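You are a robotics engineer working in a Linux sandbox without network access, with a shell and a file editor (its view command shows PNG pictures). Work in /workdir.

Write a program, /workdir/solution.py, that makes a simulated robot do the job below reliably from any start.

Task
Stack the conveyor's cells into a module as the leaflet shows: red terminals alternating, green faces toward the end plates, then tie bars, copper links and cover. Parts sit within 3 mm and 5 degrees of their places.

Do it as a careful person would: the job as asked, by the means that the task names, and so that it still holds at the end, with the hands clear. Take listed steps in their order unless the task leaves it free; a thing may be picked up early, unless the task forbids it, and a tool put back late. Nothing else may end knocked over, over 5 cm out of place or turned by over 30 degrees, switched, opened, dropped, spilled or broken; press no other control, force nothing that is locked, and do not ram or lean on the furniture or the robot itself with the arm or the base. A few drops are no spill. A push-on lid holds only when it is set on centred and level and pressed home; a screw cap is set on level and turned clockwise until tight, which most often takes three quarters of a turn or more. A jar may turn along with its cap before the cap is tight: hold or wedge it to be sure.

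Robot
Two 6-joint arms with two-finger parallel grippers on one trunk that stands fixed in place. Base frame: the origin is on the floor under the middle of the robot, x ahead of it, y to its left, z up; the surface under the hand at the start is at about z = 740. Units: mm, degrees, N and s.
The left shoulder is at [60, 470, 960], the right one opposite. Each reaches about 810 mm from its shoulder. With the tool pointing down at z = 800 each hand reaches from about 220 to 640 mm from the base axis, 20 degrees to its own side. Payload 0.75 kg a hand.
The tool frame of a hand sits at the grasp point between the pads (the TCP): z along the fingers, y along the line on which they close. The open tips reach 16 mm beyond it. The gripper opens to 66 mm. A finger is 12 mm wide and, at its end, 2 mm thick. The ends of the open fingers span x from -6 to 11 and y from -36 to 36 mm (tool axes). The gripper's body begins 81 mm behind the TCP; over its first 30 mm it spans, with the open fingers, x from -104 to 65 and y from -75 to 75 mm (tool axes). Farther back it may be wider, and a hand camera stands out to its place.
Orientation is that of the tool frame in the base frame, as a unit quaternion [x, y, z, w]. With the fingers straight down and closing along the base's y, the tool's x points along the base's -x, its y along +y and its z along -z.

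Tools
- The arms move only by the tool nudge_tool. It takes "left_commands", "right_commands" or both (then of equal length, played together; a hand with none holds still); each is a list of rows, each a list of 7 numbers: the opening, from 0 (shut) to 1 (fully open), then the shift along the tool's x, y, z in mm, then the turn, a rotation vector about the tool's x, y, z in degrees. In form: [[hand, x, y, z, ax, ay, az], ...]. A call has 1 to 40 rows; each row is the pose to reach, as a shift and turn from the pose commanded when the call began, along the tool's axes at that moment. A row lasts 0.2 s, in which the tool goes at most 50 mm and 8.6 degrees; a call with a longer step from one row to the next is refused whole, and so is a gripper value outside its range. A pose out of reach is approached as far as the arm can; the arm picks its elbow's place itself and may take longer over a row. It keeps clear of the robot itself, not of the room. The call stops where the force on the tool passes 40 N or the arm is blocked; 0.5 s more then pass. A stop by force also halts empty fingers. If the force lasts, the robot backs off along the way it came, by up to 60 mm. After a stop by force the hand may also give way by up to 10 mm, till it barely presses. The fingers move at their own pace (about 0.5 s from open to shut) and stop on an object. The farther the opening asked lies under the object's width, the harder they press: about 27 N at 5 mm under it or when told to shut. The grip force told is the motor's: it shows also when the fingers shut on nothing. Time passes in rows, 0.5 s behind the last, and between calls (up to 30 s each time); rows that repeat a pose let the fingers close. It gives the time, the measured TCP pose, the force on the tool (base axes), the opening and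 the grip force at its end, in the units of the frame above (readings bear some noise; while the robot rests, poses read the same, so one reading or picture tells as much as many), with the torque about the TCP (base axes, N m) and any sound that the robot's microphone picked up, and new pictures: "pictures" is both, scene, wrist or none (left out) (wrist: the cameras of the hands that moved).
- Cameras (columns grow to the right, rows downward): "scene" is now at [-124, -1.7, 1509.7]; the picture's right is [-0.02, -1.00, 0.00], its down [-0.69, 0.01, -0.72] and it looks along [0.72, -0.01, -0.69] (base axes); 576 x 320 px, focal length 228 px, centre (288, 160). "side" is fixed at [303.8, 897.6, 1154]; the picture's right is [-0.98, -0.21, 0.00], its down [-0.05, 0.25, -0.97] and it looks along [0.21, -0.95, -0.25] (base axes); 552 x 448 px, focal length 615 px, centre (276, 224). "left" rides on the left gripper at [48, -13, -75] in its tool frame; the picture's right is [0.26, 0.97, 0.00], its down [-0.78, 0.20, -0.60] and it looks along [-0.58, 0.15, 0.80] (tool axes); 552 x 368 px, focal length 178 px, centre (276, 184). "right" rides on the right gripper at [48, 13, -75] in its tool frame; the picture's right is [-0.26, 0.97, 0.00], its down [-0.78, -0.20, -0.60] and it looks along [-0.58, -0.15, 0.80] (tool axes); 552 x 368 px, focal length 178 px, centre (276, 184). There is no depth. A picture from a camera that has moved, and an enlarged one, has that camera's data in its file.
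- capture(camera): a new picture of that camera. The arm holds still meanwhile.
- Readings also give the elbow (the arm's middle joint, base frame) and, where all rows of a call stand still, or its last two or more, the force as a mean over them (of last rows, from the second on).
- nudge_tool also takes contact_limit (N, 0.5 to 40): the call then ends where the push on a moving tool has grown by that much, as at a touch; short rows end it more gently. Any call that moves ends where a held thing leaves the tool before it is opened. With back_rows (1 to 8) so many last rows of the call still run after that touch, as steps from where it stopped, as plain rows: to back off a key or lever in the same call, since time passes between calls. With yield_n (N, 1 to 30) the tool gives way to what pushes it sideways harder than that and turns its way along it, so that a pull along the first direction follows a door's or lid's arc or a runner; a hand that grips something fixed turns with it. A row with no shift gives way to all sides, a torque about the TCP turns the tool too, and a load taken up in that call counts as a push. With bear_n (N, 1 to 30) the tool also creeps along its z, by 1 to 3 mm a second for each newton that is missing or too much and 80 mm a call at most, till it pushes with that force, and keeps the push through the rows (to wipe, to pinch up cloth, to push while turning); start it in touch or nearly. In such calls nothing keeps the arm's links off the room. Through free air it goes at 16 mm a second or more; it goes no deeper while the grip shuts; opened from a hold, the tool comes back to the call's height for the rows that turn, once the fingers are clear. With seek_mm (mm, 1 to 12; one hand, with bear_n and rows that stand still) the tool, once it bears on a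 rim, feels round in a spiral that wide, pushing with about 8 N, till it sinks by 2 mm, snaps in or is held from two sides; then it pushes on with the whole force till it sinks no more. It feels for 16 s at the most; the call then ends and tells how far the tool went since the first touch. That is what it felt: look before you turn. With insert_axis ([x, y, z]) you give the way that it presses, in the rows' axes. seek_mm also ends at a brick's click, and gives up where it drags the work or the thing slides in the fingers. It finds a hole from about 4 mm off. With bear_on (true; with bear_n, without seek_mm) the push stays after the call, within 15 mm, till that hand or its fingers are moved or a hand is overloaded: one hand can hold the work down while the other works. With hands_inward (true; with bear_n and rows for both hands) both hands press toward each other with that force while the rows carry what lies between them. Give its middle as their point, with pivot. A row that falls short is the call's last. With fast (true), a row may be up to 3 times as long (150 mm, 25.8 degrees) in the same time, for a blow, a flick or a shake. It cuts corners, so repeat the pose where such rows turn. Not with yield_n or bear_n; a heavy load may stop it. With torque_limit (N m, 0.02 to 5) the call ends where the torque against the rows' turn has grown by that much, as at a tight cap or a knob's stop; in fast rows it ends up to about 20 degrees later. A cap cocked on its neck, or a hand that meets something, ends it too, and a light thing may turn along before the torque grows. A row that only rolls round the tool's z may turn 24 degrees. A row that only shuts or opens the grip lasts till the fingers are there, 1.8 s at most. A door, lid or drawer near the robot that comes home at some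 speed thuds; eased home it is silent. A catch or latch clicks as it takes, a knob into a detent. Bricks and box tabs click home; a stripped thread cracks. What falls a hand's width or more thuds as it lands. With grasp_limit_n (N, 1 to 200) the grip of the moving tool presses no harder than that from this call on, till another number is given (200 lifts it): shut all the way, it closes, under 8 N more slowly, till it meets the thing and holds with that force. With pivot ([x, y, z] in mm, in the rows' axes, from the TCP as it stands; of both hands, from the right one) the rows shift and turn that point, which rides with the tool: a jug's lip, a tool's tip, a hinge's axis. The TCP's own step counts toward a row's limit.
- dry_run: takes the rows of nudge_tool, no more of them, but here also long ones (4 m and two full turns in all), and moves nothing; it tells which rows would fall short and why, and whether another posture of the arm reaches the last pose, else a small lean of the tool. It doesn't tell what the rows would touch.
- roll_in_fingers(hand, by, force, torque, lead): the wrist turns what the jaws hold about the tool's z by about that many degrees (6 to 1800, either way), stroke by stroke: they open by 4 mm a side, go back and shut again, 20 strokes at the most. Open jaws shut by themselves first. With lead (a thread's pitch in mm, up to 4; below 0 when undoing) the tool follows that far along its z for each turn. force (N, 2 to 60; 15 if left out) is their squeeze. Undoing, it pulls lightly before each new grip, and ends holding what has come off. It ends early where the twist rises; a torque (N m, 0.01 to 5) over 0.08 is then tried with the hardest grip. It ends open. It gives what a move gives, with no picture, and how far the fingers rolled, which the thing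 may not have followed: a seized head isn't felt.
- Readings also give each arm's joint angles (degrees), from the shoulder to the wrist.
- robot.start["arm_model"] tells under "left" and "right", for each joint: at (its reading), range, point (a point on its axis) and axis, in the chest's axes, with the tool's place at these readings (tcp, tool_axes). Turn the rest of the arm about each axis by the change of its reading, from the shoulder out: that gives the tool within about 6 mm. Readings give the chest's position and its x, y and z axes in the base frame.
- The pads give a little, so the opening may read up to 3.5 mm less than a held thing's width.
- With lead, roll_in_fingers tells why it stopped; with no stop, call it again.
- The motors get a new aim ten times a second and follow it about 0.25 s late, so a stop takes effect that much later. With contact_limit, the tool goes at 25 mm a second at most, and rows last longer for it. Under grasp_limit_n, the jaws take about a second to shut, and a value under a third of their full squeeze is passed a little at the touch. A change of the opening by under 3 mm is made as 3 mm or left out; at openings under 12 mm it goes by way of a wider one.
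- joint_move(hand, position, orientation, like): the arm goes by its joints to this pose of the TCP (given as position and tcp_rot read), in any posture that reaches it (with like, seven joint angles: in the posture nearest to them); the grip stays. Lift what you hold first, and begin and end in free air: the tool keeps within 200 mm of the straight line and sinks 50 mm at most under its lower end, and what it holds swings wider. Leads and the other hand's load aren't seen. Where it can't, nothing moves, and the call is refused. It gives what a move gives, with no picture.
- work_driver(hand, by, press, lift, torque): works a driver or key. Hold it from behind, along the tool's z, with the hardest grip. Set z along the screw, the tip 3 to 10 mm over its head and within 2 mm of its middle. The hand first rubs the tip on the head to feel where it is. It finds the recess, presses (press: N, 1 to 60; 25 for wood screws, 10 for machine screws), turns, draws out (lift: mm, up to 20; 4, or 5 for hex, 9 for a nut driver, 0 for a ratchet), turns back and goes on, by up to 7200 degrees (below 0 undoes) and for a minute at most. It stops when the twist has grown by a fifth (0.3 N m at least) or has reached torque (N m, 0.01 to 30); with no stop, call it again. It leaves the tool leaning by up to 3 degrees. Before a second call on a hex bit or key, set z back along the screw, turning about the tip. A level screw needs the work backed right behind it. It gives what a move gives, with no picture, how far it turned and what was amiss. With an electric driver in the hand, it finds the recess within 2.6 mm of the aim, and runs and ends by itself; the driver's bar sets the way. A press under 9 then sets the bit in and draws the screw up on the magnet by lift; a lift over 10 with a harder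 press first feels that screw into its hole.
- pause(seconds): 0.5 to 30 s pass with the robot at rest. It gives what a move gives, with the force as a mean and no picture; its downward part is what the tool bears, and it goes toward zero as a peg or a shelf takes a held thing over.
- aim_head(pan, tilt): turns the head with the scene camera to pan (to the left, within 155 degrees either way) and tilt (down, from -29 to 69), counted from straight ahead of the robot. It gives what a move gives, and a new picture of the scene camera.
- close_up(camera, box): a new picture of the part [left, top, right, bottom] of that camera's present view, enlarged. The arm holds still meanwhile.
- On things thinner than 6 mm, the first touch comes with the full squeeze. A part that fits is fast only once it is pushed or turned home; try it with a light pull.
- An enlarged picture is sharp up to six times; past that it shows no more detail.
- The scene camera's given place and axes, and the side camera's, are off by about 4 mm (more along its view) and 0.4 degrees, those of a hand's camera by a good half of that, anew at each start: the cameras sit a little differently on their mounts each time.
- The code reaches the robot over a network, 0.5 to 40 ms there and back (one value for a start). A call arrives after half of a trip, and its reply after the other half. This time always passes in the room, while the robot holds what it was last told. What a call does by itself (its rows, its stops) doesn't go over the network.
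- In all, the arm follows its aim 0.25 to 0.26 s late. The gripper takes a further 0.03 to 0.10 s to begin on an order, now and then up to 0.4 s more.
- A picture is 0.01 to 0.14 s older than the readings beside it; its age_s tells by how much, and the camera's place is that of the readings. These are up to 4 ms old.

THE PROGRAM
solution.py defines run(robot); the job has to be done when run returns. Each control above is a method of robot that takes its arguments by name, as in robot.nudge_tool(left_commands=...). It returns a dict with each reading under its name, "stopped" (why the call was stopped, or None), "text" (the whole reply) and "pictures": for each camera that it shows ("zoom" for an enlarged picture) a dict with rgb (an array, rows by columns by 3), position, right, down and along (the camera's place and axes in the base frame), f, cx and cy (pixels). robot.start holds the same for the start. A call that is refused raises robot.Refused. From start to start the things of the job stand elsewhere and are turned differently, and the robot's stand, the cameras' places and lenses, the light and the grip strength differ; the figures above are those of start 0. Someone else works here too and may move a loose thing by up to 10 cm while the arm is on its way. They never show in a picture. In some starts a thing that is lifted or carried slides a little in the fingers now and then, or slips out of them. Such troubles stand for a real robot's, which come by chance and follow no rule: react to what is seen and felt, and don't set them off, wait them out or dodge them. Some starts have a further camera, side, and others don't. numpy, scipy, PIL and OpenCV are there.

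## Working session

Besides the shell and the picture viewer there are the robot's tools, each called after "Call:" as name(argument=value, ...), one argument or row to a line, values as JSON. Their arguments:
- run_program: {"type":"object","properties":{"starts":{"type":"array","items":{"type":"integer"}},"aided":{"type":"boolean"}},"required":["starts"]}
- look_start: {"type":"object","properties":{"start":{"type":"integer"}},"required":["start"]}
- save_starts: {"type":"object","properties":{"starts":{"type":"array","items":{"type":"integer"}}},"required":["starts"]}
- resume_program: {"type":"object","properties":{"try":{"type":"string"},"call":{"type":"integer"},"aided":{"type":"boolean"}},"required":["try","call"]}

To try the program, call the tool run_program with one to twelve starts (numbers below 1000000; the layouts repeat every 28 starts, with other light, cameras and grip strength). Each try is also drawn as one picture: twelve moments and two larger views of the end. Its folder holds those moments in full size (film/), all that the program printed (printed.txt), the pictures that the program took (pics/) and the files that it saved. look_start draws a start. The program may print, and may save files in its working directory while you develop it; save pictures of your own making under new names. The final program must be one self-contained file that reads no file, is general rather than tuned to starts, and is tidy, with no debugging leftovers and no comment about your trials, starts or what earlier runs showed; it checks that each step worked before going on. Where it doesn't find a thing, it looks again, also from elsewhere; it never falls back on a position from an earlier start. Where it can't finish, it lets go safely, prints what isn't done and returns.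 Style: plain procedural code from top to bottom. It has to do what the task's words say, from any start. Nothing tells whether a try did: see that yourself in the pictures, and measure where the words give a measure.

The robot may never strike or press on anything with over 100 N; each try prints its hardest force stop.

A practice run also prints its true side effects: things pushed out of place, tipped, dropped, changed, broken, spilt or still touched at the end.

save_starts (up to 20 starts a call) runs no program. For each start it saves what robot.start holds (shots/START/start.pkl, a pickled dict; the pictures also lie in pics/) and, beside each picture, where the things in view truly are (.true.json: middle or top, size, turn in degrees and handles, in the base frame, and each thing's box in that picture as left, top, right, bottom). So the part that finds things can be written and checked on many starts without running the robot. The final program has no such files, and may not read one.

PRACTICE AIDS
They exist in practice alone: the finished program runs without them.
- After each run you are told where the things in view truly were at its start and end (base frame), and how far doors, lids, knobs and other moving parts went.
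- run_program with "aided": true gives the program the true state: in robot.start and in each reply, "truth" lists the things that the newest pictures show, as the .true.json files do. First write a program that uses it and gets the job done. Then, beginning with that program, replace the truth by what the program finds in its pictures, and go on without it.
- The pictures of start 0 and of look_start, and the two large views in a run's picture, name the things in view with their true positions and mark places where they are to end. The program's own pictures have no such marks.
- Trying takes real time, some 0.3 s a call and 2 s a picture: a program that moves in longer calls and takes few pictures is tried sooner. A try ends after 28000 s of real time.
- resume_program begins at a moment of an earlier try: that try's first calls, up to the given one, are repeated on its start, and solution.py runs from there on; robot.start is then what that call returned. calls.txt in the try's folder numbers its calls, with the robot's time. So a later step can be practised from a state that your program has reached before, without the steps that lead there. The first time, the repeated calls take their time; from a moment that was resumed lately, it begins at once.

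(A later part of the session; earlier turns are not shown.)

```bash
cd /workdir && cat models.py && cat job.py
```

```text
from vis import *
DARK, LIGHT, RED, BLUE = (-1, -1, -1), (1, 1, 1), (1, -0.7, -0.7), (-1, -0.1, 0.6)
TEAL, GREEN, COPPER, ORANGE = (-1, 0.65, 0.3), (-1, 0.3, -0.7), (1, 0, -1), (1, -0.1, -1)
COLOURS = ['red', 'copper', 'teal', 'dark', 'grey', 'olive']
TABLE, BELT, FLOOR, RAILS, POSTS, DECK, PITCH, PLATE_Y = 740.0, 790.0, 24.0, 13.2, 39.4, 92.5, 26.87, 117.2

def span(sign, a, b):
    return min(sign * a, sign * b), max(sign * a, sign * b)

def base_model():
    """The fixture; its origin lies on the table under the middle of the module."""
    boxes = [((-100.8, -148.6, 0), (100.8, 179.2, 15.6)), ((-74.3, -144.6, 15.6), (74.3, 174.6, FLOOR))]
    edges = [box(*boxes[0], ANY, 8, 1, 0.3, True), box(*boxes[1], TEAL, 5, foot=True)]
    for s in (-1, 1):
        x0, x1 = span(s, 74, 83.4)
        for y0, y1 in ((-PLATE_Y + 13.3, PLATE_Y - 13.3), (PLATE_Y + 13.3, 173)):
            boxes.append(((x0, y0, 15.6), (x1, y1, 37.2)))
            edges.append(box(*boxes[-1], GREEN, 5, 1))
        x0, x1 = span(s, 75.4, 97)
        for y in (-PLATE_Y, PLATE_Y):
            boxes.append(((x0, y - 13.3, 15.6), (x1, y + 13.3, 63.4)))
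            edges += [box(*boxes[-1], DARK, 2.5, 1.5), rectangle(*span(s, 75.4, 87.5), y - 4.1, y + 4.1, 63.4, DARK, 2.5)]
    for k in range(8):
        corners = [(-83.5, (k - 3.5) * PITCH + y, z) for y, z in ((-8.6, 19.8), (8.6, 19.8), (8.6, 36.5), (-8.6, 36.5))]
        edges.append(patch(corners, -X, (0.3, -1, -0.1) if k % 2 else (1, -0.6, -0.2), 3, 0.6 if k % 2 else 1))
    return np.vstack(edges), np.array(boxes)

def cell_model():
    """Origin under the middle, x toward the red terminal; a green face is on the side of +y."""
    boxes = [((-73.8, -13.25, 0), (73.8, 13.25, 91.2))]
    edges = [box(*boxes[0], BLUE, 5, 0.3, 0.7, foot=True),
             rectangle(14.35, 32.1, -8.65, 8.65, 91.2, (1, 1, 0.3), 2.5), rectangle(-11.65, 11.65, -7, 7, 91.2, (-1, 0, 0.5), 2.5)]
    for s in (-1, 1):
        x0, x1 = span(s, 39.6, 72.25)
        boxes += [((x0, -12.15, 91.2), (x1, 12.15, 93.5)), ((56 * s - 9.15, -8.8, 93.5), (56 * s + 9.15, 8.8, 95.35)),
                  ((56 * s - 2.9, -2.9, 95.35), (56 * s + 2.9, 2.9, 103.5))]
        edges += [box(*boxes[-3], RED if s > 0 else DARK, 2.5, 0.5, foot=True),
                  box(*boxes[-2], (-0.2, 1, 1) if s > 0 else LIGHT, 2.5, 0.3, foot=True),
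                  line((-39, 12.05 * s, 91.2), (39, 12.05 * s, 91.2), s * Y, Z, Z, (1, 0.4, 0.3), 2.5)]
    return np.vstack(edges), np.array(boxes)

def plate_model():
    """Origin under the middle, x along it."""
    boxes = [((-74, -9, 0), (74, 9, DECK)), ((74, -3, 0), (85.7, 3, 60)), ((-85.7, -3, 0), (-74, 3, 60)), ((-11, -4, DECK), (11, 4, 124.6))]
    edges = [box(*boxes[0], ANY, 5, 0.3, 0.7, True), box(*boxes[1], ANY, 4, 1, 0.7, True), box(*boxes[2], ANY, 4, 1, 0.7, True), box(*boxes[3], ANY, 2.5, 2, 0.7)]
    for s in (-1, 1):
        boxes.append(((26 * s - 2.6, -2.6, DECK), (26 * s + 2.6, 2.6, 108.5)))
        edges += [rod((26 * s, 0, DECK), 3, 14, ANY, 3, weight=0.5), ring(np.array((0, 4 * s, 112.5)), 3.2, DARK, 12, normal=s * Y),
                  rectangle(36.75 * s, 53.45 * s, -6.3, 6.3, DECK, DARK, 2), rectangle(55.7 * s, 70.4 * s, -6.3, 6.3, DECK, DARK, 2),
                  line((-74, 9 * s, DECK), (74, 9 * s, DECK), s * Y, Z, Z, ANY, 5, 0.7)]
    return np.vstack(edges), np.array(boxes)

def bar_model():
    boxes = [((-128, -7.8, 0), (128, 7.8, 10))]
    edges = [box(*boxes[0], DARK, 3, foot=True)] + [ring(np.array((s * 117.2, 0, 10)), 4, ANY, weight=0.5) for s in (-1, 1)]
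    return np.vstack(edges), np.array(boxes)

def link_model():
    sheet = box((-24.5, -10, 0), (24.5, 10, 1.6), COPPER, 1.5, 0.3, foot=True)
    edges = [sheet[np.abs(sheet[:, 0]) > 5]]
    for s in (-1, 1):
        arch = ring(np.array((0, 10 * s, 5.4)), 5, COPPER, 24, normal=s * Y)
        arch = arch[arch[:, 2] > 5.5]
        arch[:, 12:15], arch[:, 6:9] = arch[:, 6:9], unit(arch[:, 6:9] + s * Y)
        edges += [hole((13.45 * s, 0, 1.6), 4.5, 1.6, COPPER, 24), arch]
    return np.vstack(edges), np.array([((-4.8, -10, 0), (4.8, 10, 8)), ((-3, -10, 0), (3, 10, 10))])

def cover_model():
    boxes = [((-40.4, -9.2, 23.6), (40.4, 9.2, 42))]
    edges = [box(*boxes[0], ORANGE, 3, 2, foot=True), box((-133.9, -76.2, 22.5), (133.9, 76.2, 23.6), ORANGE, 5, foot=True),
             rectangle(-130.3, 130.3, -72.6, 72.6, 23.6, (-1, 0.1, 1), 5)]
    for s in (-1, 1):
        for u in (-1, 1):
            (x0, x1), (y0, y1) = span(s, 110.9, 124.5), span(u, 40.4, 76.3)
            boxes.append(((x0, y0, 0), (x1, y1, 21)))
            edges.append(box(*boxes[-1], ORANGE, 3, 0.5, 0.7, True))
    return np.vstack(edges), np.array(boxes)

def marks(colour, weight, xs, ys, zs):
    """Points of a part that show a colour, or with a negative weight must not show it."""
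    points = list(product(xs, ys, zs))
    return [(*point, COLOURS.index(colour), weight / len(points)) for point in points]

def kind(name, model, share, yaws, *groups, glass=()):
    """A kind of part. A true fit finds at least `share` of its edges; a search starts from the first of its marks.
    Its `boxes` hide what lies behind them; its `body` also has what can be seen through."""
    edges, boxes = model
    return SimpleNamespace(name=name, edges=edges, boxes=boxes, body=np.array([*boxes, *glass]), share=share, yaws=yaws, marks=np.vstack(groups))

BASE = kind('base', base_model(), 0.55, np.arange(-30, 31, 3),
            marks('teal', 1, (0, -50, 66), (15, -136, -60, 90, 166), [FLOOR]),
            marks('teal', -1, (0, -50, 66), (-154, 186), [FLOOR]), marks('teal', -1, (-88, 100), (-60, 15, 90), [FLOOR]))
CELL = kind('cell', cell_model(), 0.45, np.arange(0, 360, 5),
            marks('red', 0.5, (69, 43), (0, -9, 9), [93.5]), marks('dark', 0.5, (-69, -43), (0, -9, 9), [93.5]),
            marks('dark', -1, (-30, -15, 0), (-6, 6), [91.2]), marks('red', -1, (30, 0, -30), [0], [91.2]))
PLATE = kind('end plate', plate_model(), 0.65, np.arange(0, 360, 4),
             marks('dark', 0.5, (63, 45, -45, -63), [0], [92]), marks('grey', 0.5, (-64, -32, 0, 32, 64), [0], (15, 45, 75)),
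             marks('dark', -1, (-15, 15), [0], (80, 92)), marks('grey', -0.3, (-84, 84), [0], (80, 100)))
BAR = kind('tie bar', bar_model(), 0.78, np.arange(0, 180, 2.5),
           marks('dark', 1, (0, -122, -90, -60, -30, 30, 60, 90, 122), [0], [7]),
           marks('dark', -1, (-100, -50, 0, 50, 100), (-17, 17), [5]), marks('dark', -1, (-138, 138), [0], [5]))
LINK = kind('copper link', link_model(), 0.6, np.arange(0, 180, 10),
            marks('copper', 0.2, (0, -6, 6), (0, -6, 6), [3]), marks('copper', 0.8, (-21, -11, 11, 21), (-7, 7), [1.6]),
            marks('copper', -1, (-19, 19), (-16, 16), [1.6]), marks('copper', -1, (-31, 31), (-5, 5), [1.6]))
COVER = kind('cover', cover_model(), 0.6, np.arange(0, 180, 4),
             marks('copper', 0.6, (0, -34, -17, 17, 34), [0], [36]), marks('copper', 0.4, (-118, 118), (-58, 58), [12]),
             marks('copper', -1, (-56, 56), [0], [30]), marks('copper', -1, (-25, 25), (-35, 35), [24]),
             glass=[((-133.9, -76.2, 21), (133.9, 76.2, 23.6))])
from find import *

def tilted(home, angle):
    """A cell leaning away from its neighbour on its far edge, which leaves room for the finger between them."""
    edge = home[:3, 3] + 13.25 * Y
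    return pose(edge - 0.4 * Y, turn(-angle * X)) @ pose(-edge) @ home

def slots(job):
    """The module's places in the leaflet's order. A part meets its guides at the heights of the `entries`,
    is let go at one of the `seats` and comes to rest at one of the `homes`."""
    def slot(kind, place, yaw, entries, tolerance, centring, aside=0, holders=(), half=0, green=False):
        homes = [pose(place, turn(angle * Z)) for angle in ([yaw] if kind is CELL else [yaw, yaw + 180])]
        seats = [tilted(homes[0], angle) for angle in (8.5, 11)] if kind is CELL else homes
        return SimpleNamespace(kind=kind, homes=job.base.pose @ homes, seats=job.base.pose @ seats, entries=entries, tolerance=tolerance, centring=centring,
                               aside=aside, green=green, holders=holders, points=apply(job.base.pose @ homes[0], [(-half, 0, 15), (half, 0, 15)]))
    plates = [slot(PLATE, (0, side * PLATE_Y, FLOOR), 0, [POSTS], (1, 0.4, 1.2, 0.6, 0.6, 0.3), (0.6, 1.5, 1.5, 1.5, 1, 1), 12 * side) for side in (-1, 1)]
    cells = [slot(CELL, (0, (k - 3.5) * PITCH, FLOOR), 0 if k % 2 else 180, [POSTS, RAILS] if k == 7 else [RAILS], (0.4, 1.5, 1.2, 1, 0.5, 0.6),
                  (1, 0.45, 1.5, 1, 1, 0.5), 14, green=k in (0, 7)) for k in range(8)]
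    bars = [slot(BAR, (x, 0, FLOOR + DECK), 90, [16], (0.4, 0.4, 1.2, 0.4, 1, 0.25), (0.6, 0.6, 1.5, 0.6, 1.5, 0.4), holders=(0, 9), half=PLATE_Y) for x in (26, -26)]
    links = [slot(LINK, (-56 if k % 2 else 56, (k - 3) * PITCH, FLOOR + 95.3), 90, [8.5], (0.5, 0.5, 1.2, 2, 2, 1.5), (0.55, 0.55, 1.5, 2, 2, 1.5),
                  holders=(k + 1, k + 2), half=PITCH / 2) for k in (6, 4, 2, 0, 5, 3, 1)]
    cover = slot(COVER, (0, 0, FLOOR + DECK), 90, [9.5], (0.4, 0.4, 1.2, 0.4, 0.6, 0.25), (0.6, 0.6, 1.5, 0.6, 1, 0.4), holders=(0, 9), half=PLATE_Y)
    return [plates[0], *cells, plates[1], *bars, *links, cover]

def finished(job):
    """The cells and plates that are still to come, in their places."""
    return [part(slot.kind, slot.homes[0]) for slot in job.slots[len(job.stack):10]]

def next_slot(job, thing):
    return next(slot for slot in job.slots[len(job.stack):] if slot.kind is thing.kind and slot.green == thing.green)

def obstacle(boxes, T):
    return part(SimpleNamespace(body=np.array(boxes), boxes=np.array(boxes)), T)

def carry(job, thing, leg, slot):
    """Carries out a planned leg. A part that comes to its seat joins the stack if it is then seen to be in its place."""
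    arm = leg.arm
    print('PLAN', desc(job, thing, leg), thing.kind.name, thing.pose[:3, 3])  #dbg
    make_room(job, arm)
    take(job, arm, thing, leg.grasp)
    if not leg.last:
        return set_down(job, arm, leg.goal)
    insert(job, arm, slot, leg.goal)
    if not inspect(job, arm, [thing] + (job.stack[:-4:-1] if len(job.stack) < 10 else slot.mates)):
        lose(job, thing)
        raise Mishap(f'the {thing.kind.name} is not seen in its place')
    miss, thing.moved = difference(thing.pose, thing.home), True
    need(np.hypot(*miss[:2]) < 2.6 and abs(miss[5]) < 4 or thing.kind is CELL or len(thing.failures) > 1, f'the {thing.kind.name} is off its place')
    thing.fixed = True
    job.stack.append(thing)

def put_aside(job, arm):
    """Empties a hand: on a free spot, else where its thing was taken from, else right below."""
    if arm.held and not slipped(arm):
        leg = plan(job, arm.held, next_slot(job, arm.held), job.things, [job.base])
        if leg.cost < np.inf:
            attempt(set_down, job, arm, leg.goal)
    if arm.held and not slipped(arm):
        attempt(set_down, job, arm, arm.source)
    if arm.held:
        attempt(give_up, job, arm)

def transfer(job, thing, leg, slot=None):
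    """Tries a leg. After a mishap it empties the hand and looks for what is lost."""
    if not attempt(carry, job, thing, leg, slot):
        print('FAILED')  #dbg
        thing.failures.append((leg.arm.name, leg.grasp.index))
        put_aside(job, leg.arm)
    leg.arm.offset = pose()
    if not job.searched:
        search(job)

def clear_way(job, thing, slot, cost):
    """Moves one of the loose things aside that bar an easier way of a thing to its slot. Tells whether there was one."""
    movable = apart_from(loose(job, LINK) + (loose(job, CELL) if cost == np.inf else []), thing)
    easier = plan(job, thing, slot, apart_from(job.things, *movable))
    if easier.cost < cost - 2:
        rooms = [obstacle(thing.kind.body + [[-22], [22]], moved(easier.goal, share * difference(thing.pose, easier.goal))) for share in np.linspace(0, 1, 8)]
        rooms.append(obstacle(HAND_BOXES + [[-20], [20]], thing.pose @ easier.grasp.reach))
        for other in movable:
            needed, later = (rooms, [job.base]) if other.kind is CELL else (rooms[:1], finished(job))
            if hidden(other.pose[:3, 3] + 900 * Z, outline(other), solids(needed)).any():
                shift = plan(job, other, next_slot(job, other), job.things, later, needed)
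                if shift.cost < np.inf:
                    transfer(job, other, shift)
                    return True
    return False

def prepare(job):
    """Brings forward the parts that the stack of cells would shut off, and keeps the table before it free."""
    front = obstacle([((-300, -100, 0), (100, 200, 5))], job.base.pose)
    for slot in job.slots[9], job.slots[10], job.slots[12], job.slots[-1]:
        stack = finished(job)[:8 if slot.kind is PLATE else 9]
        for thing in loose(job, slot.kind):
            for _ in range(4):
                waiting = plan(job, thing, slot, apart_from(job.things, *loose(job, CELL)) + stack).cost
                leg = plan(job, thing, slot, job.things, stack + [front]) if waiting > 9 and not job.lost else None
                print('  prepare', thing.kind.name, round(waiting, 1), leg and round(leg.cost, 1))  #dbg
                if leg is None or leg.cost > waiting - 1 or leg.cost == np.inf:
                    break
                transfer(job, thing, leg)

def choose(job, slot):
    """The loose parts that suit a slot, with their first legs, as far as needed to find an easy one. Parts under way come first."""
    front, choices = job.base.pose[:2, 3] - (150, 0), []
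    for thing in sorted(loose(job, slot.kind), key=lambda thing: (not thing.moved, np.linalg.norm(thing.pose[:2, 3] - front))):
        if thing.green == slot.green and not (choices and choices[-1][1].cost < 12):
            choices.append((thing, plan(job, thing, slot, job.things)))
    return choices

def fill(job, slot):
    """Brings the part that is easiest to fetch to a slot, trying anew after mishaps. Tells whether it is seated."""
    slot.mates, count = [job.stack[k] for k in slot.holders], len(job.stack)
    for _ in range(14):
        if not job.searched or not any(thing.green == slot.green for thing in loose(job, slot.kind)):
            search(job)
        choices = choose(job, slot)
        if not choices or slot.kind is CELL and job.greens < 2:
            return False
        thing, leg = min(choices, key=lambda choice: choice[1].cost)
        if leg.cost > 12 and slot.kind is not LINK and clear_way(job, thing, slot, leg.cost):
            continue
        if leg.cost == np.inf:
            print('NO PLAN', thing.kind.name, thing.pose[:3, 3])  #dbg
            return False
        transfer(job, thing, leg, slot)
        if len(job.stack) > count:
            return True
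    return False

def get_ready(job):
    """Clears the view, finds the parts and measures the arms against them."""
    for arm in job.arms:
        jump(job, arm, arm.q - (0, 10, -4, 0, 0, 0))
        arm.parked = jump(job, arm, reading_for(arm, park_pose(arm)))
        attempt(park, job, arm)
    need(any(survey(job, pan, tilt) for pan, tilt in ((-14, 48), (10, 44), (-38, 44))), 'the fixture and the cells are not seen')
    cells, job.slots = loose(job, CELL), slots(job)
    job.searched = not job.lost and job.greens == 2
    mark(job, 'seen')  #dbg
    if LAST < 0: return  #dbg
    marks = [(cells, pose(np.mean([cell.pose[:3, 3] for cell in cells], 0))), ([job.base], job.base.pose)]
    for arm, order in zip(job.arms, (marks, marks[::-1])):
        need(any(calibrate(job, arm, *mark) for mark in order), f'the {arm.name} camera does not show enough')

def build(job):
    """Fills the slots in their order."""
    for slot in job.slots[len(job.stack):]:
        if len(job.stack) >= LAST: return  #dbg
        mark(job, 's%d' % len(job.stack))  #dbg
        if len(job.stack) == 1:
            prepare(job)
            mark(job, 'p')  #dbg
        need(fill(job, slot), f'no {slot.kind.name} could be put in its place')

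def run(robot):
    arms = [new_arm(hand, as_picture(robot.start['pictures'][hand])) for hand in SIDE]
    job = SimpleNamespace(robot=robot, arms=arms, things=[], furniture=[(pose(), np.array([ROBOT_DECK]))], stack=[])
    mark(job, 'start')  #dbg
    note(job, robot.start)
    if not attempt(get_ready, job):
        print('Not done: nothing was stacked.')
        return
    go_on(job)  #dbg
def go_on(job):  #dbg
    if not attempt(build, job):
        print('Not done, as these parts are missing:', ', '.join(slot.kind.name for slot in job.slots[len(job.stack):]))
    for arm in job.arms:
        put_aside(job, arm)
        attempt(park, job, arm)
LAST = 20  #dbg
def desc(job,thing,leg):  #dbg
    qa=reading_for(leg.arm,thing.pose@leg.grasp.reach); qb=reading_for(leg.arm,leg.goal@leg.grasp.hold); w=thing.kind.weight  #dbg
    lean=np.degrees(np.arccos(-leg.grasp.hold[2,2])); ask=np.linalg.norm(rotvec((inv(leg.grasp.hold)@leg.grasp.reach)[:3,:3]))  #dbg
    return '%s c%.0f L%.0f%s%s q%.0f%s>%.0f%s%s'%(leg.arm.name[0],leg.cost,lean,'x' if not leg.grasp.seats else '','a%.0f'%ask if ask>1 else '',qa[1],'H'*int(too_heavy(qa,w+.5)),qb[1],'H'*int(too_heavy(qb,w+.5)),('t%.0f/%.0f'%(np.degrees(np.arccos(leg.goal[2,2])),qb[2]) if thing.kind is CELL else '') if leg.last else '(%.0f,%.0f,%.0f)'%tuple(leg.goal[:3,3]-job.base.pose[:3,3]))  #dbg
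```

```bash
cd /workdir && cat find.py && cat hand.py
```

```text
from hand import *
PARTS = ((CELL, 8), (PLATE, 2), (COVER, 1), (BAR, 2), (LINK, 7))
VIEWS = [(0, 0, 0, 220), (60, 25, 0, 200), (120, 10, 20, 200), (60, 0, -20, 180), (0, 35, 0, 260), (-60, 10, 20, 200), (-120, 20, -20, 200), (-60, 0, 0, 260)]

def view_from(job, arm, middle, yaw, lean, roll, height):
    """Takes the hand to where its camera looks down on a point."""
    out = unit((middle - shoulder(arm.name)) * [1, 1, 0])
    R = turn(lean * np.cross(out, Z) + roll * out) @ turn((yaw + np.degrees(np.arctan2(out[1], out[0]))) * Z) @ DOWN
    ray = R @ (-0.3, 0, 1)
    T = pose(middle + ray * (max(middle[2] + height, TABLE + 260) - middle[2]) / ray[2] - R @ MOUNT[arm.name][:3, 3], R)
    T[2, 3] = max(T[2, 3], TABLE + 205)
    poses = pose(np.outer(np.arange(0, 200, 8), -out)) @ T
    easy = strain(reading_for(arm, poses)) < -4
    need(easy.any(), 'the viewpoint is out of reach')
    make_room(job, arm)
    travel(job, arm, poses[easy.argmax()])

def calibrate(job, arm, things, origin):
    """Finds the arm's errors from pictures of things whose places are known. Tells whether enough of them served."""
    model, sights = group(things, origin), []
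    corners = apply(origin, model.edges[::10, :3])

    def misses(error):
        return np.concatenate([error / ERRORS] + [root @ difference(seen, camera(arm, q, error)) for q, seen, root in sights])
    for view in VIEWS:
        if not attempt(view_from, job, arm, np.r_[corners[:, :2].mean(0), np.median(corners[:, 2])], *view):
            continue
        pic = wrist_picture(job, arm, corners, 30)
        fitted, share, information = best_fit([pic], model, origin, doubt(pic, origin), solids(apart_from(job.things, *things)))
        print(' ', arm.name, round(share, 2), difference(fitted, origin).round(1))  #dbg
        if share > 0.5:
            A = lever(origin[:3, 3] - pic['pose'][:3, 3])
            cov = np.linalg.inv(A.T @ information @ A + 1e-4 * np.eye(6)) + spread(0.3, 0.1)
            sights.append((arm.q, origin @ inv(fitted) @ pic['pose'], np.linalg.cholesky(np.linalg.inv(cov)).T))
            result = least_squares(misses, arm.error, loss='soft_l1', f_scale=2)
            arm.error, arm.spread = result.x, np.linalg.inv(result.jac.T @ result.jac)
    print(arm.error.round(2), misses(arm.error)[15:].std())  #dbg
    return len(sights) >= 3

def overview(job):
    return scene_pictures(job, apply(job.base.pose, [(0, 390, 100), (50, 0, 20), (30, -400, 0)]), 850)

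def work_area(job):
    return job.base.pose[:2, 3] - (260, 700), job.base.pose[:2, 3] + (380, 700)

def mark_green(job, pics):
    """Takes the two cells whose sides have shown the most green for the green ones."""
    for cell, pic in product(loose(job, CELL), pics):
        points, eye = apply(cell.pose, list(product((-50, -25, 0, 25, 50), [14], (55, 65, 74)))), pic['pose'][:3, 3]
        if unit(eye - points[0]) @ cell.pose[:3, 1] > 0.25:
            cell.olive = max(cell.olive, (colour_at([pic], points, COLOURS.index('olive')) * ~hidden(eye, points, solids(job.things))).mean())
    cells = sorted((thing for thing in job.things + job.lost if thing.kind is CELL), key=lambda cell: -cell.olive)
    for rank, cell in enumerate(cells):
        cell.green = rank < 2 and cell.olive > 0.3
    job.greens = sum(cell.green for cell in cells)

def survey(job, pan, tilt):
    """Finds the fixture and the parts by the scene camera. Tells whether it saw the fixture and the conveyor's cells."""
    job.scene = {**as_picture(job.robot.aim_head(pan=pan, tilt=tilt)['pictures']['scene']), 'doubt': spread(5, 0.4)}
    job.things, job.lost = detect([job.scene], BASE, TABLE, ((150, -800), (900, 600)), 1), []
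    if not job.things:
        return False
    base = job.base = job.things[0]
    pics = scene_pictures(job, [base.pose[:3, 3] + (0, 15, 20)], 450)
    T = best_fit(pics, BASE, base.pose, doubt(pics[0], base.pose))[0]
    base.pose, base.fixed = upright(T, TABLE), True
    job.scene.update(pose=base.pose @ inv(T) @ job.scene['pose'], doubt=spread(1, 0.08))
    pics = overview(job)
    for kind, count in PARTS:
        found = detect(pics, kind, BELT if kind is CELL else TABLE, work_area(job), count, job.things)
        print(kind.name, len(found))  #dbg
        job.things += found
        job.lost += [part(kind, base.pose @ pose((200, -100, 0))) for _ in range(count - len(found))]
    if len(loose(job, CELL)) < 5:
        return False
    mark_green(job, pics)
    furnish(job, loose(job, CELL))
    return True

def furnish(job, cells):
    """Marks out the conveyor, the leaflet behind the parts, and the free table top."""
    frame = job.base.pose
    belt = apply(inv(frame), np.vstack([outline(cell) for cell in cells]))
    parts = apply(inv(frame), np.vstack([outline(thing) for thing in job.things if thing.kind is not CELL]))
    back = max(parts[parts[:, 1] > -200, 0].max(), 230)
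    leaflet = [((back + 10 + x, -220, 0), (back + 40 + x, 320, 1.5 * x)) for x in range(0, 200, 10)]
    job.conveyor = np.array([belt.min(0) - (45, 32, 50), np.r_[belt.max(0)[:2] + (45, 60), belt[:, 2].min() + 20]])
    job.furniture.append((frame, np.array([job.conveyor] + leaflet)))
    row = [cell.pose[1, 3] for cell in cells]
    lanes = [cell.pose @ pose((x, 0, 0), turn(yaw * Z)) for cell in cells for x in range(-75, 76, 25) for yaw in (0, 180)]
    job.lanes = np.array([lane for lane in lanes if min(row) - 5 < lane[1, 3] < max(row) + 5])
    xs = np.arange(-112, -300, -3)
    uv = np.rint(project(job.scene, apply(frame, list(product(xs, range(-300, 101, 20), [0]))))).astype(int).clip(0, 2 * job.scene['centre'].astype(int))
    shade = np.median(job.scene['smooth'][uv[:, 1], uv[:, 0]].sum(1).reshape(len(xs), -1), 1)
    job.table = np.array([(xs[(shade[2:] - shade[:-2]).argmin()] + 12, parts[:, 1].min()), (back, parts[:, 1].max())])
    print('table', job.table.round().tolist(), 'green', [round(float(cell.olive), 2) for cell in cells])  #dbg

def recognise(job, pics):
    """Gives the lost parts the places at which the pictures show new things of their kinds."""
    for (kind, _), level in product(PARTS, (TABLE, BELT, TABLE + FLOOR, TABLE + FLOOR + 95)):
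        count = sum(thing.kind is kind for thing in job.lost)
        for new in detect(pics, kind, level, work_area(job), count + 1, job.things) if count else ():
            lost = [thing for thing in job.lost if thing.kind is kind]
            if lost and abs(level_under(job, new.pose) - level) < 5:
                thing = min(lost, key=lambda thing: np.linalg.norm(thing.pose[:2, 3] - new.pose[:2, 3]))
                print('FOUND', kind.name, new.pose[:3, 3], round(new.merit, 2), difference(new.pose, thing.pose))  #dbg
                thing.pose, job.things, job.lost = new.pose, job.things + [thing], apart_from(job.lost, thing)
    mark_green(job, pics)

def search(job):
    """Looks for lost parts and for the green faces: by the scene camera, then by the hands' cameras from several sides."""
    job.searched = True
    for arm in job.arms:
        attempt(park, job, arm)
    recognise(job, overview(job))
    places = apply(job.base.pose, list(product((200, -100), (-350, -100, 150, 400), [0])))
    hint = job.lost[0].pose[:3, 3] if job.lost else job.lanes[:, :3, 3].mean(0)
    for view, middle in product(VIEWS[::2], sorted(places, key=lambda place: np.linalg.norm(place - hint))):
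        arm = min(job.arms, key=lambda arm: np.linalg.norm(shoulder(arm.name) - middle))
        if (job.lost or job.greens < 2) and attempt(view_from, job, arm, middle, *view[:3], 300):
            recognise(job, [wrist_picture(job, arm, middle[None], 600)])
from plan import *

def level_under(job, T):
    """The height of what carries a part at this place: the conveyor, the stack, the fixture's floor, the cover's glass or the table."""
    x, y, _ = apply(inv(job.base.pose), T[:3, 3])
    if ((job.conveyor[0, :2] < (x, y)) & ((x, y) < job.conveyor[1, :2])).all():
        return BELT
    if abs(x) < 75 and -PLATE_Y - 9 < y < (min(len(job.stack), 10) - 5) * PITCH:
        return TABLE + FLOOR + 95
    on_glass = any((np.abs(apply(inv(cover.pose), T[:3, 3])[:2]) < COVER.body[-1, 1, :2]).all() for cover in loose(job, COVER))
    return TABLE + FLOOR * (on_glass or abs(x) < 75 and -145 < y < 175)

def loose(job, kind):
    return [thing for thing in job.things if thing.kind is kind and not thing.fixed]

def lose(job, thing):
    print('LOST', thing.kind.name, thing.pose[:3, 3])  #dbg
    job.things, job.lost, job.searched = apart_from(job.things, thing), apart_from(job.lost, thing) + [thing], False

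def sight(job, arm, thing):
    """Measures a loose thing by the hand's camera. Tells whether it was found."""
    pic = wrist_picture(job, arm, outline(thing), 35)
    T, share, _ = best_fit([pic], thing.kind, thing.pose, doubt(pic, thing.pose) + spread((3, 3, 1), 0.3, 3), solids(apart_from(job.things, thing)))
    print('  sight', round(share, 2), difference(T, thing.pose))  #dbg
    if share > thing.kind.share:
        thing.pose = upright(T, T[2, 3])
    return share > thing.kind.share

def play_in_grip(arm, *sizes):
    """Covariance of a held thing's pose, from how far it may shift along the tool's axes and turn about them at the pads.
    It may also slide down, and stay askew if it was taken so."""
    T = tool(arm)
    A = lever(arm.held.pose[:3, 3] - apply(T, (0, 0, 12))) @ np.kron(np.eye(2), T[:3, :3])
    return A @ np.diag(np.square(sizes)) @ A.T + spread((0, 0, 3), 0, 0.6 * min(arm.grasp.yaw, 15))

def sight_held(job, arm, pic):
    """Measures how the held thing lies in the fingers; if that agrees with how it was gripped, both count. Tells whether it was found."""
    thing, gripped = arm.held, tool(arm) @ arm.gripped
    cov, others = play_in_grip(arm, 2, 1, 2, 0.3, 2.5, 1.2), solids(apart_from(job.things, thing))
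    T, share, information = best_fit([pic], thing.kind, gripped, cov, others)
    if share < 0.72:
        wide = play_in_grip(arm, 6, 2, 6, 1, 12, 4)
        wider = best_fit([pic], thing.kind, thing.pose, wide, others, 12)
        if wider[1] > share + 0.08:
            (T, share, information), cov = wider, wide
    if share < 0.8 * thing.kind.share:
        print('  held not seen', round(share, 2), arm.gap)  #dbg
        return False
    kept = play_in_grip(arm, 0.8, 1.5, 0.8, 0.4, 0.4, 1.8)
    miss, precision = difference(T, gripped), np.linalg.inv(2 * np.linalg.inv(information + np.linalg.inv(cov)) + kept)
    print('  held', round(share, 2), difference(inv(tool(arm)) @ T, arm.gripped), np.sqrt(np.diag(np.linalg.inv(information + np.linalg.inv(cov)))), round(miss @ precision @ miss), arm.gap)  #dbg
    if miss @ precision @ miss < 20:
        T = moved(gripped, kept @ precision @ miss)
    else:
        arm.gripped = inv(tool(arm)) @ T
    thing.pose, arm.grip = T, inv(tool(arm)) @ T
    return True

def sight_module(job, arm, mates, points):
    """Finds the module by the hand's camera, which corrects the arm's place, and then each of the mates in it."""
    pic, fixed = wrist_picture(job, arm, points, 25), [thing for thing in job.things if thing.fixed]
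    origin = job.base.pose
    T, share, information = best_fit([pic], group(fixed, origin), origin, doubt(pic, origin), solids(apart_from(job.things, *fixed)))
    print('  module', round(share, 2), difference(T, origin), np.sqrt(np.diag(np.linalg.inv(information + np.linalg.inv(doubt(pic, origin))))))  #dbg
    if share > 0.4:
        pic['pose'], arm.offset = origin @ inv(T) @ pic['pose'], origin @ inv(T) @ arm.offset
        note(job, job.reply)
    for mate in mates:
        T, share, _ = fit([pic], mate.kind, mate.pose, spread((0.5, 0.5, 0.2), 0.3), solids(apart_from(job.things, mate)))
        print('  mate', round(share, 2), difference(T, mate.pose))  #dbg
        if share > 0.4:
            mate.pose = T
    return pic

def sink(job, arm, depth, wiggle=0):
    """Lowers the tool by the shoulder alone, which keeps it best in line. Tells how far it fell short.
    With a wiggle, the wrist circles and the tool rolls to and fro by so many degrees, so that a caught end finds its way in."""
    height, step = tool(arm)[2, 3], np.eye(6)[1] * depth / -slopes(arm)[2, 1]
    rows = np.arange(1, 31 if wiggle else 5)
    swell = np.interp(rows, (0, 4, 8, 24, 30), (0, 0, 1, 1, 0)) * (wiggle > 0)
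    waves = np.sin(2 * np.pi * (rows[:, None] / (6, 6, 6, 8, 8, 5) + (0, 0, 0, 0, 0.25, 0))) * (0, 0, 0, 0.65, 0.75, wiggle + PLAY[5])
    path = centres(arm, arm.q + np.outer(np.minimum(rows / (0.75 * len(rows)), 1), step))
    send(job, arm, np.vstack([path + np.sign(step) * PLAY + swell[:, None] * waves, path[-1]]))
    print('  sink', round(depth, 1), round(height - tool(arm)[2, 3], 1))  #dbg
    return depth - height + tool(arm)[2, 3]

def lower(job, arm, goal):
    """Brings the held thing down till it stands. Tells whether that is at the goal's height."""
    glide(job, arm, lifted(goal, 5) @ inv(arm.grip))
    hunt(job, arm, lifted(goal, 4) @ inv(arm.grip), goal[:3, 3], (5, 5, 2, 1, 1, 3), 4)
    stalls = 0
    for _ in range(5):
        stalls += sink(job, arm, np.clip(arm.held.pose[2, 3] - goal[2, 3], 1, 12) + 3) > 1.5
        if stalls > (arm.held.pose[2, 3] - goal[2, 3] > 4):
            break
    print('  set', difference(arm.held.pose, goal))  #dbg
    return arm.held.pose[2, 3] - goal[2, 3] < 7

def let_go(job, arm, gap, distance):
    arm.held = None
    set_gap(job, arm, gap)
    glide(job, arm, lifted(tool(arm), 20), backed(lifted(tool(arm), 20), distance), speed=80, learn=False)

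def give_up(job, arm):
    """Stands the hand's thing on whatever is below, unless it has slipped out already, and leaves it to be looked for."""
    thing = arm.held
    lose(job, thing)
    if not slipped(arm):
        attempt(lower, job, arm, upright(thing.pose, level_under(job, thing.pose)))
    let_go(job, arm, arm.grasp.width + thing.kind.ease, 30)

def take(job, arm, thing, grasp):
    """Grips a thing and lifts it a little."""
    arm.opening, expected = grasp.gap / 66, thing.pose
    travel(job, arm, backed(thing.pose @ grasp.reach, 50))
    if not sight(job, arm, thing):
        lose(job, thing)
        raise Mishap(f'the {thing.kind.name} is no longer there')
    need((np.abs(difference(thing.pose, expected)) < 10).all(), f'the {thing.kind.name} stands otherwise than thought')
    goal = thing.pose @ grasp.reach
    tips = apply(goal, (0, 0, 12))
    try:
        glide(job, arm, backed(goal, 25), backed(goal, 4))
        hunt(job, arm, backed(goal, 4), tips, (1.5, 1.5, 3, 1.5, 1.5, 1.5), 6)
        need(hunt(job, arm, goal, tips, (1.5, 1.5, 0.8, 1.5, 1.5, 1.5)) < 5, 'something is in the way of the fingers')
    except Mishap:
        lose(job, thing)
        glide(job, arm, backed(tool(arm), 50), learn=False)
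        raise
    set_gap(job, arm, 0)
    miss = difference(inv(tool(arm)) @ thing.pose @ grasp.reach, pose())
    print('  gap', arm.gap, job.reply[arm.name + '_finger_force'], miss)  #dbg
    arm.held, arm.grasp, arm.source = thing, grasp, thing.pose
    arm.grip = arm.gripped = moved(pose(), miss * (1, 0, 1, 0, 1, 0)) @ inv(grasp.hold)
    need(not slipped(arm), 'the fingers have shut on nothing')
    glide(job, arm, lifted(tool(arm), 25), speed=60)
    if not sight_held(job, arm, wrist_picture(job, arm, outline(thing))):
        give_up(job, arm)
        raise Mishap(f'the {thing.kind.name} does not lie rightly in the fingers')

def set_down(job, arm, goal):
    """Stands the held thing on a free spot. A spot that proves to be taken is shunned from then on."""
    thing = arm.held
    travel(job, arm, lifted(goal, 20) @ inv(arm.grip))
    sight_held(job, arm, wrist_picture(job, arm, outline(thing)))
    if not lower(job, arm, goal):
        job.furniture.append((goal, np.array([((-10, -10, 0), (10, 10, thing.pose[2, 3] - goal[2, 3]))])))
        glide(job, arm, lifted(tool(arm), 20), learn=False)
        raise Mishap('the spot is taken')
    thing.pose, thing.moved = upright(thing.pose, goal[2, 3]), True
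    let_go(job, arm, arm.grasp.gap, 30)

def mated(slot, seat, play):
    """A seat that follows the pins, studs or lugs of its mates as they were last seen, but for the play on them."""
    if not slot.mates:
        return seat
    a, b = np.array([apply(mate.pose @ inv(mate.home), point) for mate, point in zip(slot.mates, slot.points)])
    swing = np.cross(unit(slot.points[1] - slot.points[0]), unit(b - a))[2]
    shift = ((a + b) / 2 - np.mean(slot.points, 0))[:2]
    return moved(seat, np.r_[shift - np.clip(shift, -play, play), 0, 0, 0, np.degrees(swing)])

def inspect(job, arm, things):
    """Measures parts that stand in the module against the fixture, or against the full stack. Tells whether the first was found."""
    origin, fixed = job.base.pose, [job.base] + (job.stack if len(job.stack) >= 10 else [])
    pic = wrist_picture(job, arm, np.vstack([outline(job.base), outline(things[0])]), 5)
    T, share, information = best_fit([pic], group(fixed, origin), origin, doubt(pic, origin), solids(apart_from(job.things, *fixed)))
    pic['pose'], shares = origin @ inv(T) @ pic['pose'], []
    print('  base', round(share, 2), difference(T, origin), np.sqrt(np.diag(np.linalg.inv(information + np.linalg.inv(doubt(pic, T))))))  #dbg
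    for thing in things:
        T, share, _ = best_fit([pic], thing.kind, thing.pose, spread((1.5, 1.5, 0.1), 0.05, 1), solids(apart_from(job.things, thing)))
        print('  RESULT' if thing is things[0] else '    other', thing.kind.name, round(share, 2), difference(T, thing.home)[[0, 1, 5]])  #dbg
        shares.append(share)
        if share > 0.45:
            thing.pose = T
    return shares[0] > 0.45

def insert(job, arm, slot, seat):
    """Brings the held thing over its seat, lowers it till it has entered, centres it there and leaves it."""
    thing, along = arm.held, job.base.pose[:3, 1]
    side, top = 4 * along * (thing.kind is CELL), slot.entries[0]

    def goal(rise, shift=0, play=0):
        return pose(rise * Z + shift) @ mated(slot, seat, play) @ inv(arm.grip)

    def above(rise):
        return (tool(arm) - goal(rise))[2, 3]

    def poised(T):
        """The pose from which the shoulder alone lowers the tool to T."""
        need(strain(reading_for(arm, T)) < 4, f'as the {thing.kind.name} lies in the fingers, its seat is out of reach')
        return tool(arm, reading_for(arm, T) + np.eye(6)[1] * 2 / slopes(arm)[2, 1])

    def look():
        points = [outline(thing), apply(seat, thing.kind.edges[::5, :3])] + [outline(job.base)] * (len(job.stack) < 2)
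        pic = sight_module(job, arm, slot.mates, np.vstack(points))
        need(sight_held(job, arm, pic), f'the {thing.kind.name} is not seen in the fingers')

    def higher_end():
        ends = np.outer((-1, 1), X) * thing.kind.boxes[0, 1, 0]
        return (apply(thing.pose, ends) - apply(seat, ends))[:, 2].max()

    def ceiling(entry, margin):
        q = reading_for(arm, goal(entry + 2))
        return q[1] - margin if too_heavy(q, load(arm) + 1) else 90

    def enter(entry, again):
        mouth, depth = seat[:3, 3] + entry * Z, min(entry - 2, 7)
        glide(job, arm, goal(entry + 4, side), speed=50, learn=not again, high=ceiling(entry, 0.7))
        for _ in range(3):
            aim = poised(goal(entry, side))
            before = reading_for(arm, aim)
            hunt(job, arm, aim, mouth, slot.tolerance, 8)
            look()
            if np.linalg.norm(difference(poised(goal(entry, side)), tool(arm, before))[:3]) < 1.5:
                break
        hunt(job, arm, poised(goal(entry, side)), mouth, slot.tolerance)
        print('  before', difference(thing.pose, lifted(mated(slot, seat, 0), entry)), arm.q)  #dbg
        sink(job, arm, above(entry - depth), np.degrees(2.5 / thing.kind.edges[:, 0].max()) * (again or thing.kind is PLATE))
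        if thing.kind is PLATE:
            look()
        print('  entered', difference(thing.pose, lifted(mated(slot, seat, 0), entry)), higher_end() - entry)  #dbg
        return above(entry) < -0.5 * depth and (thing.kind is not PLATE or higher_end() < entry - 2.5)

    def centre():
        if above(0) > 5:
            glide(job, arm, goal(2.5), speed=40, learn=False)
        for _ in range(3):
            hunt(job, arm, poised(goal(0, play=0.6)), seat[:3, 3], slot.centring, 5)
            sink(job, arm, above(0) + 2.5)
            look()
            miss = difference(thing.pose, mated(slot, seat, 0.6))
            print('  down', miss)  #dbg
            if np.linalg.norm(miss[:2] / slot.centring[:2]) < 2.2:
                break
        return higher_end() < 5.5
    travel(job, arm, goal(top + 14, slot.aside * along), ceiling(top, 2))
    look()
    if slot.aside:
        glide(job, arm, goal(top + 14, side), high=ceiling(top, 0.7))
    for entry in slot.entries:
        if not any(enter(entry, count > 0) and (entry > slot.entries[-1] or centre()) for count in range(6)):
            glide(job, arm, goal(top + 4, side), speed=40, learn=False)
            raise Mishap(f'the {thing.kind.name} does not go in')
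    thing.pose = thing.home = min(slot.homes, key=lambda home: np.abs(home - seat).sum())
    let_go(job, arm, arm.grasp.width + thing.kind.ease, 90)
```

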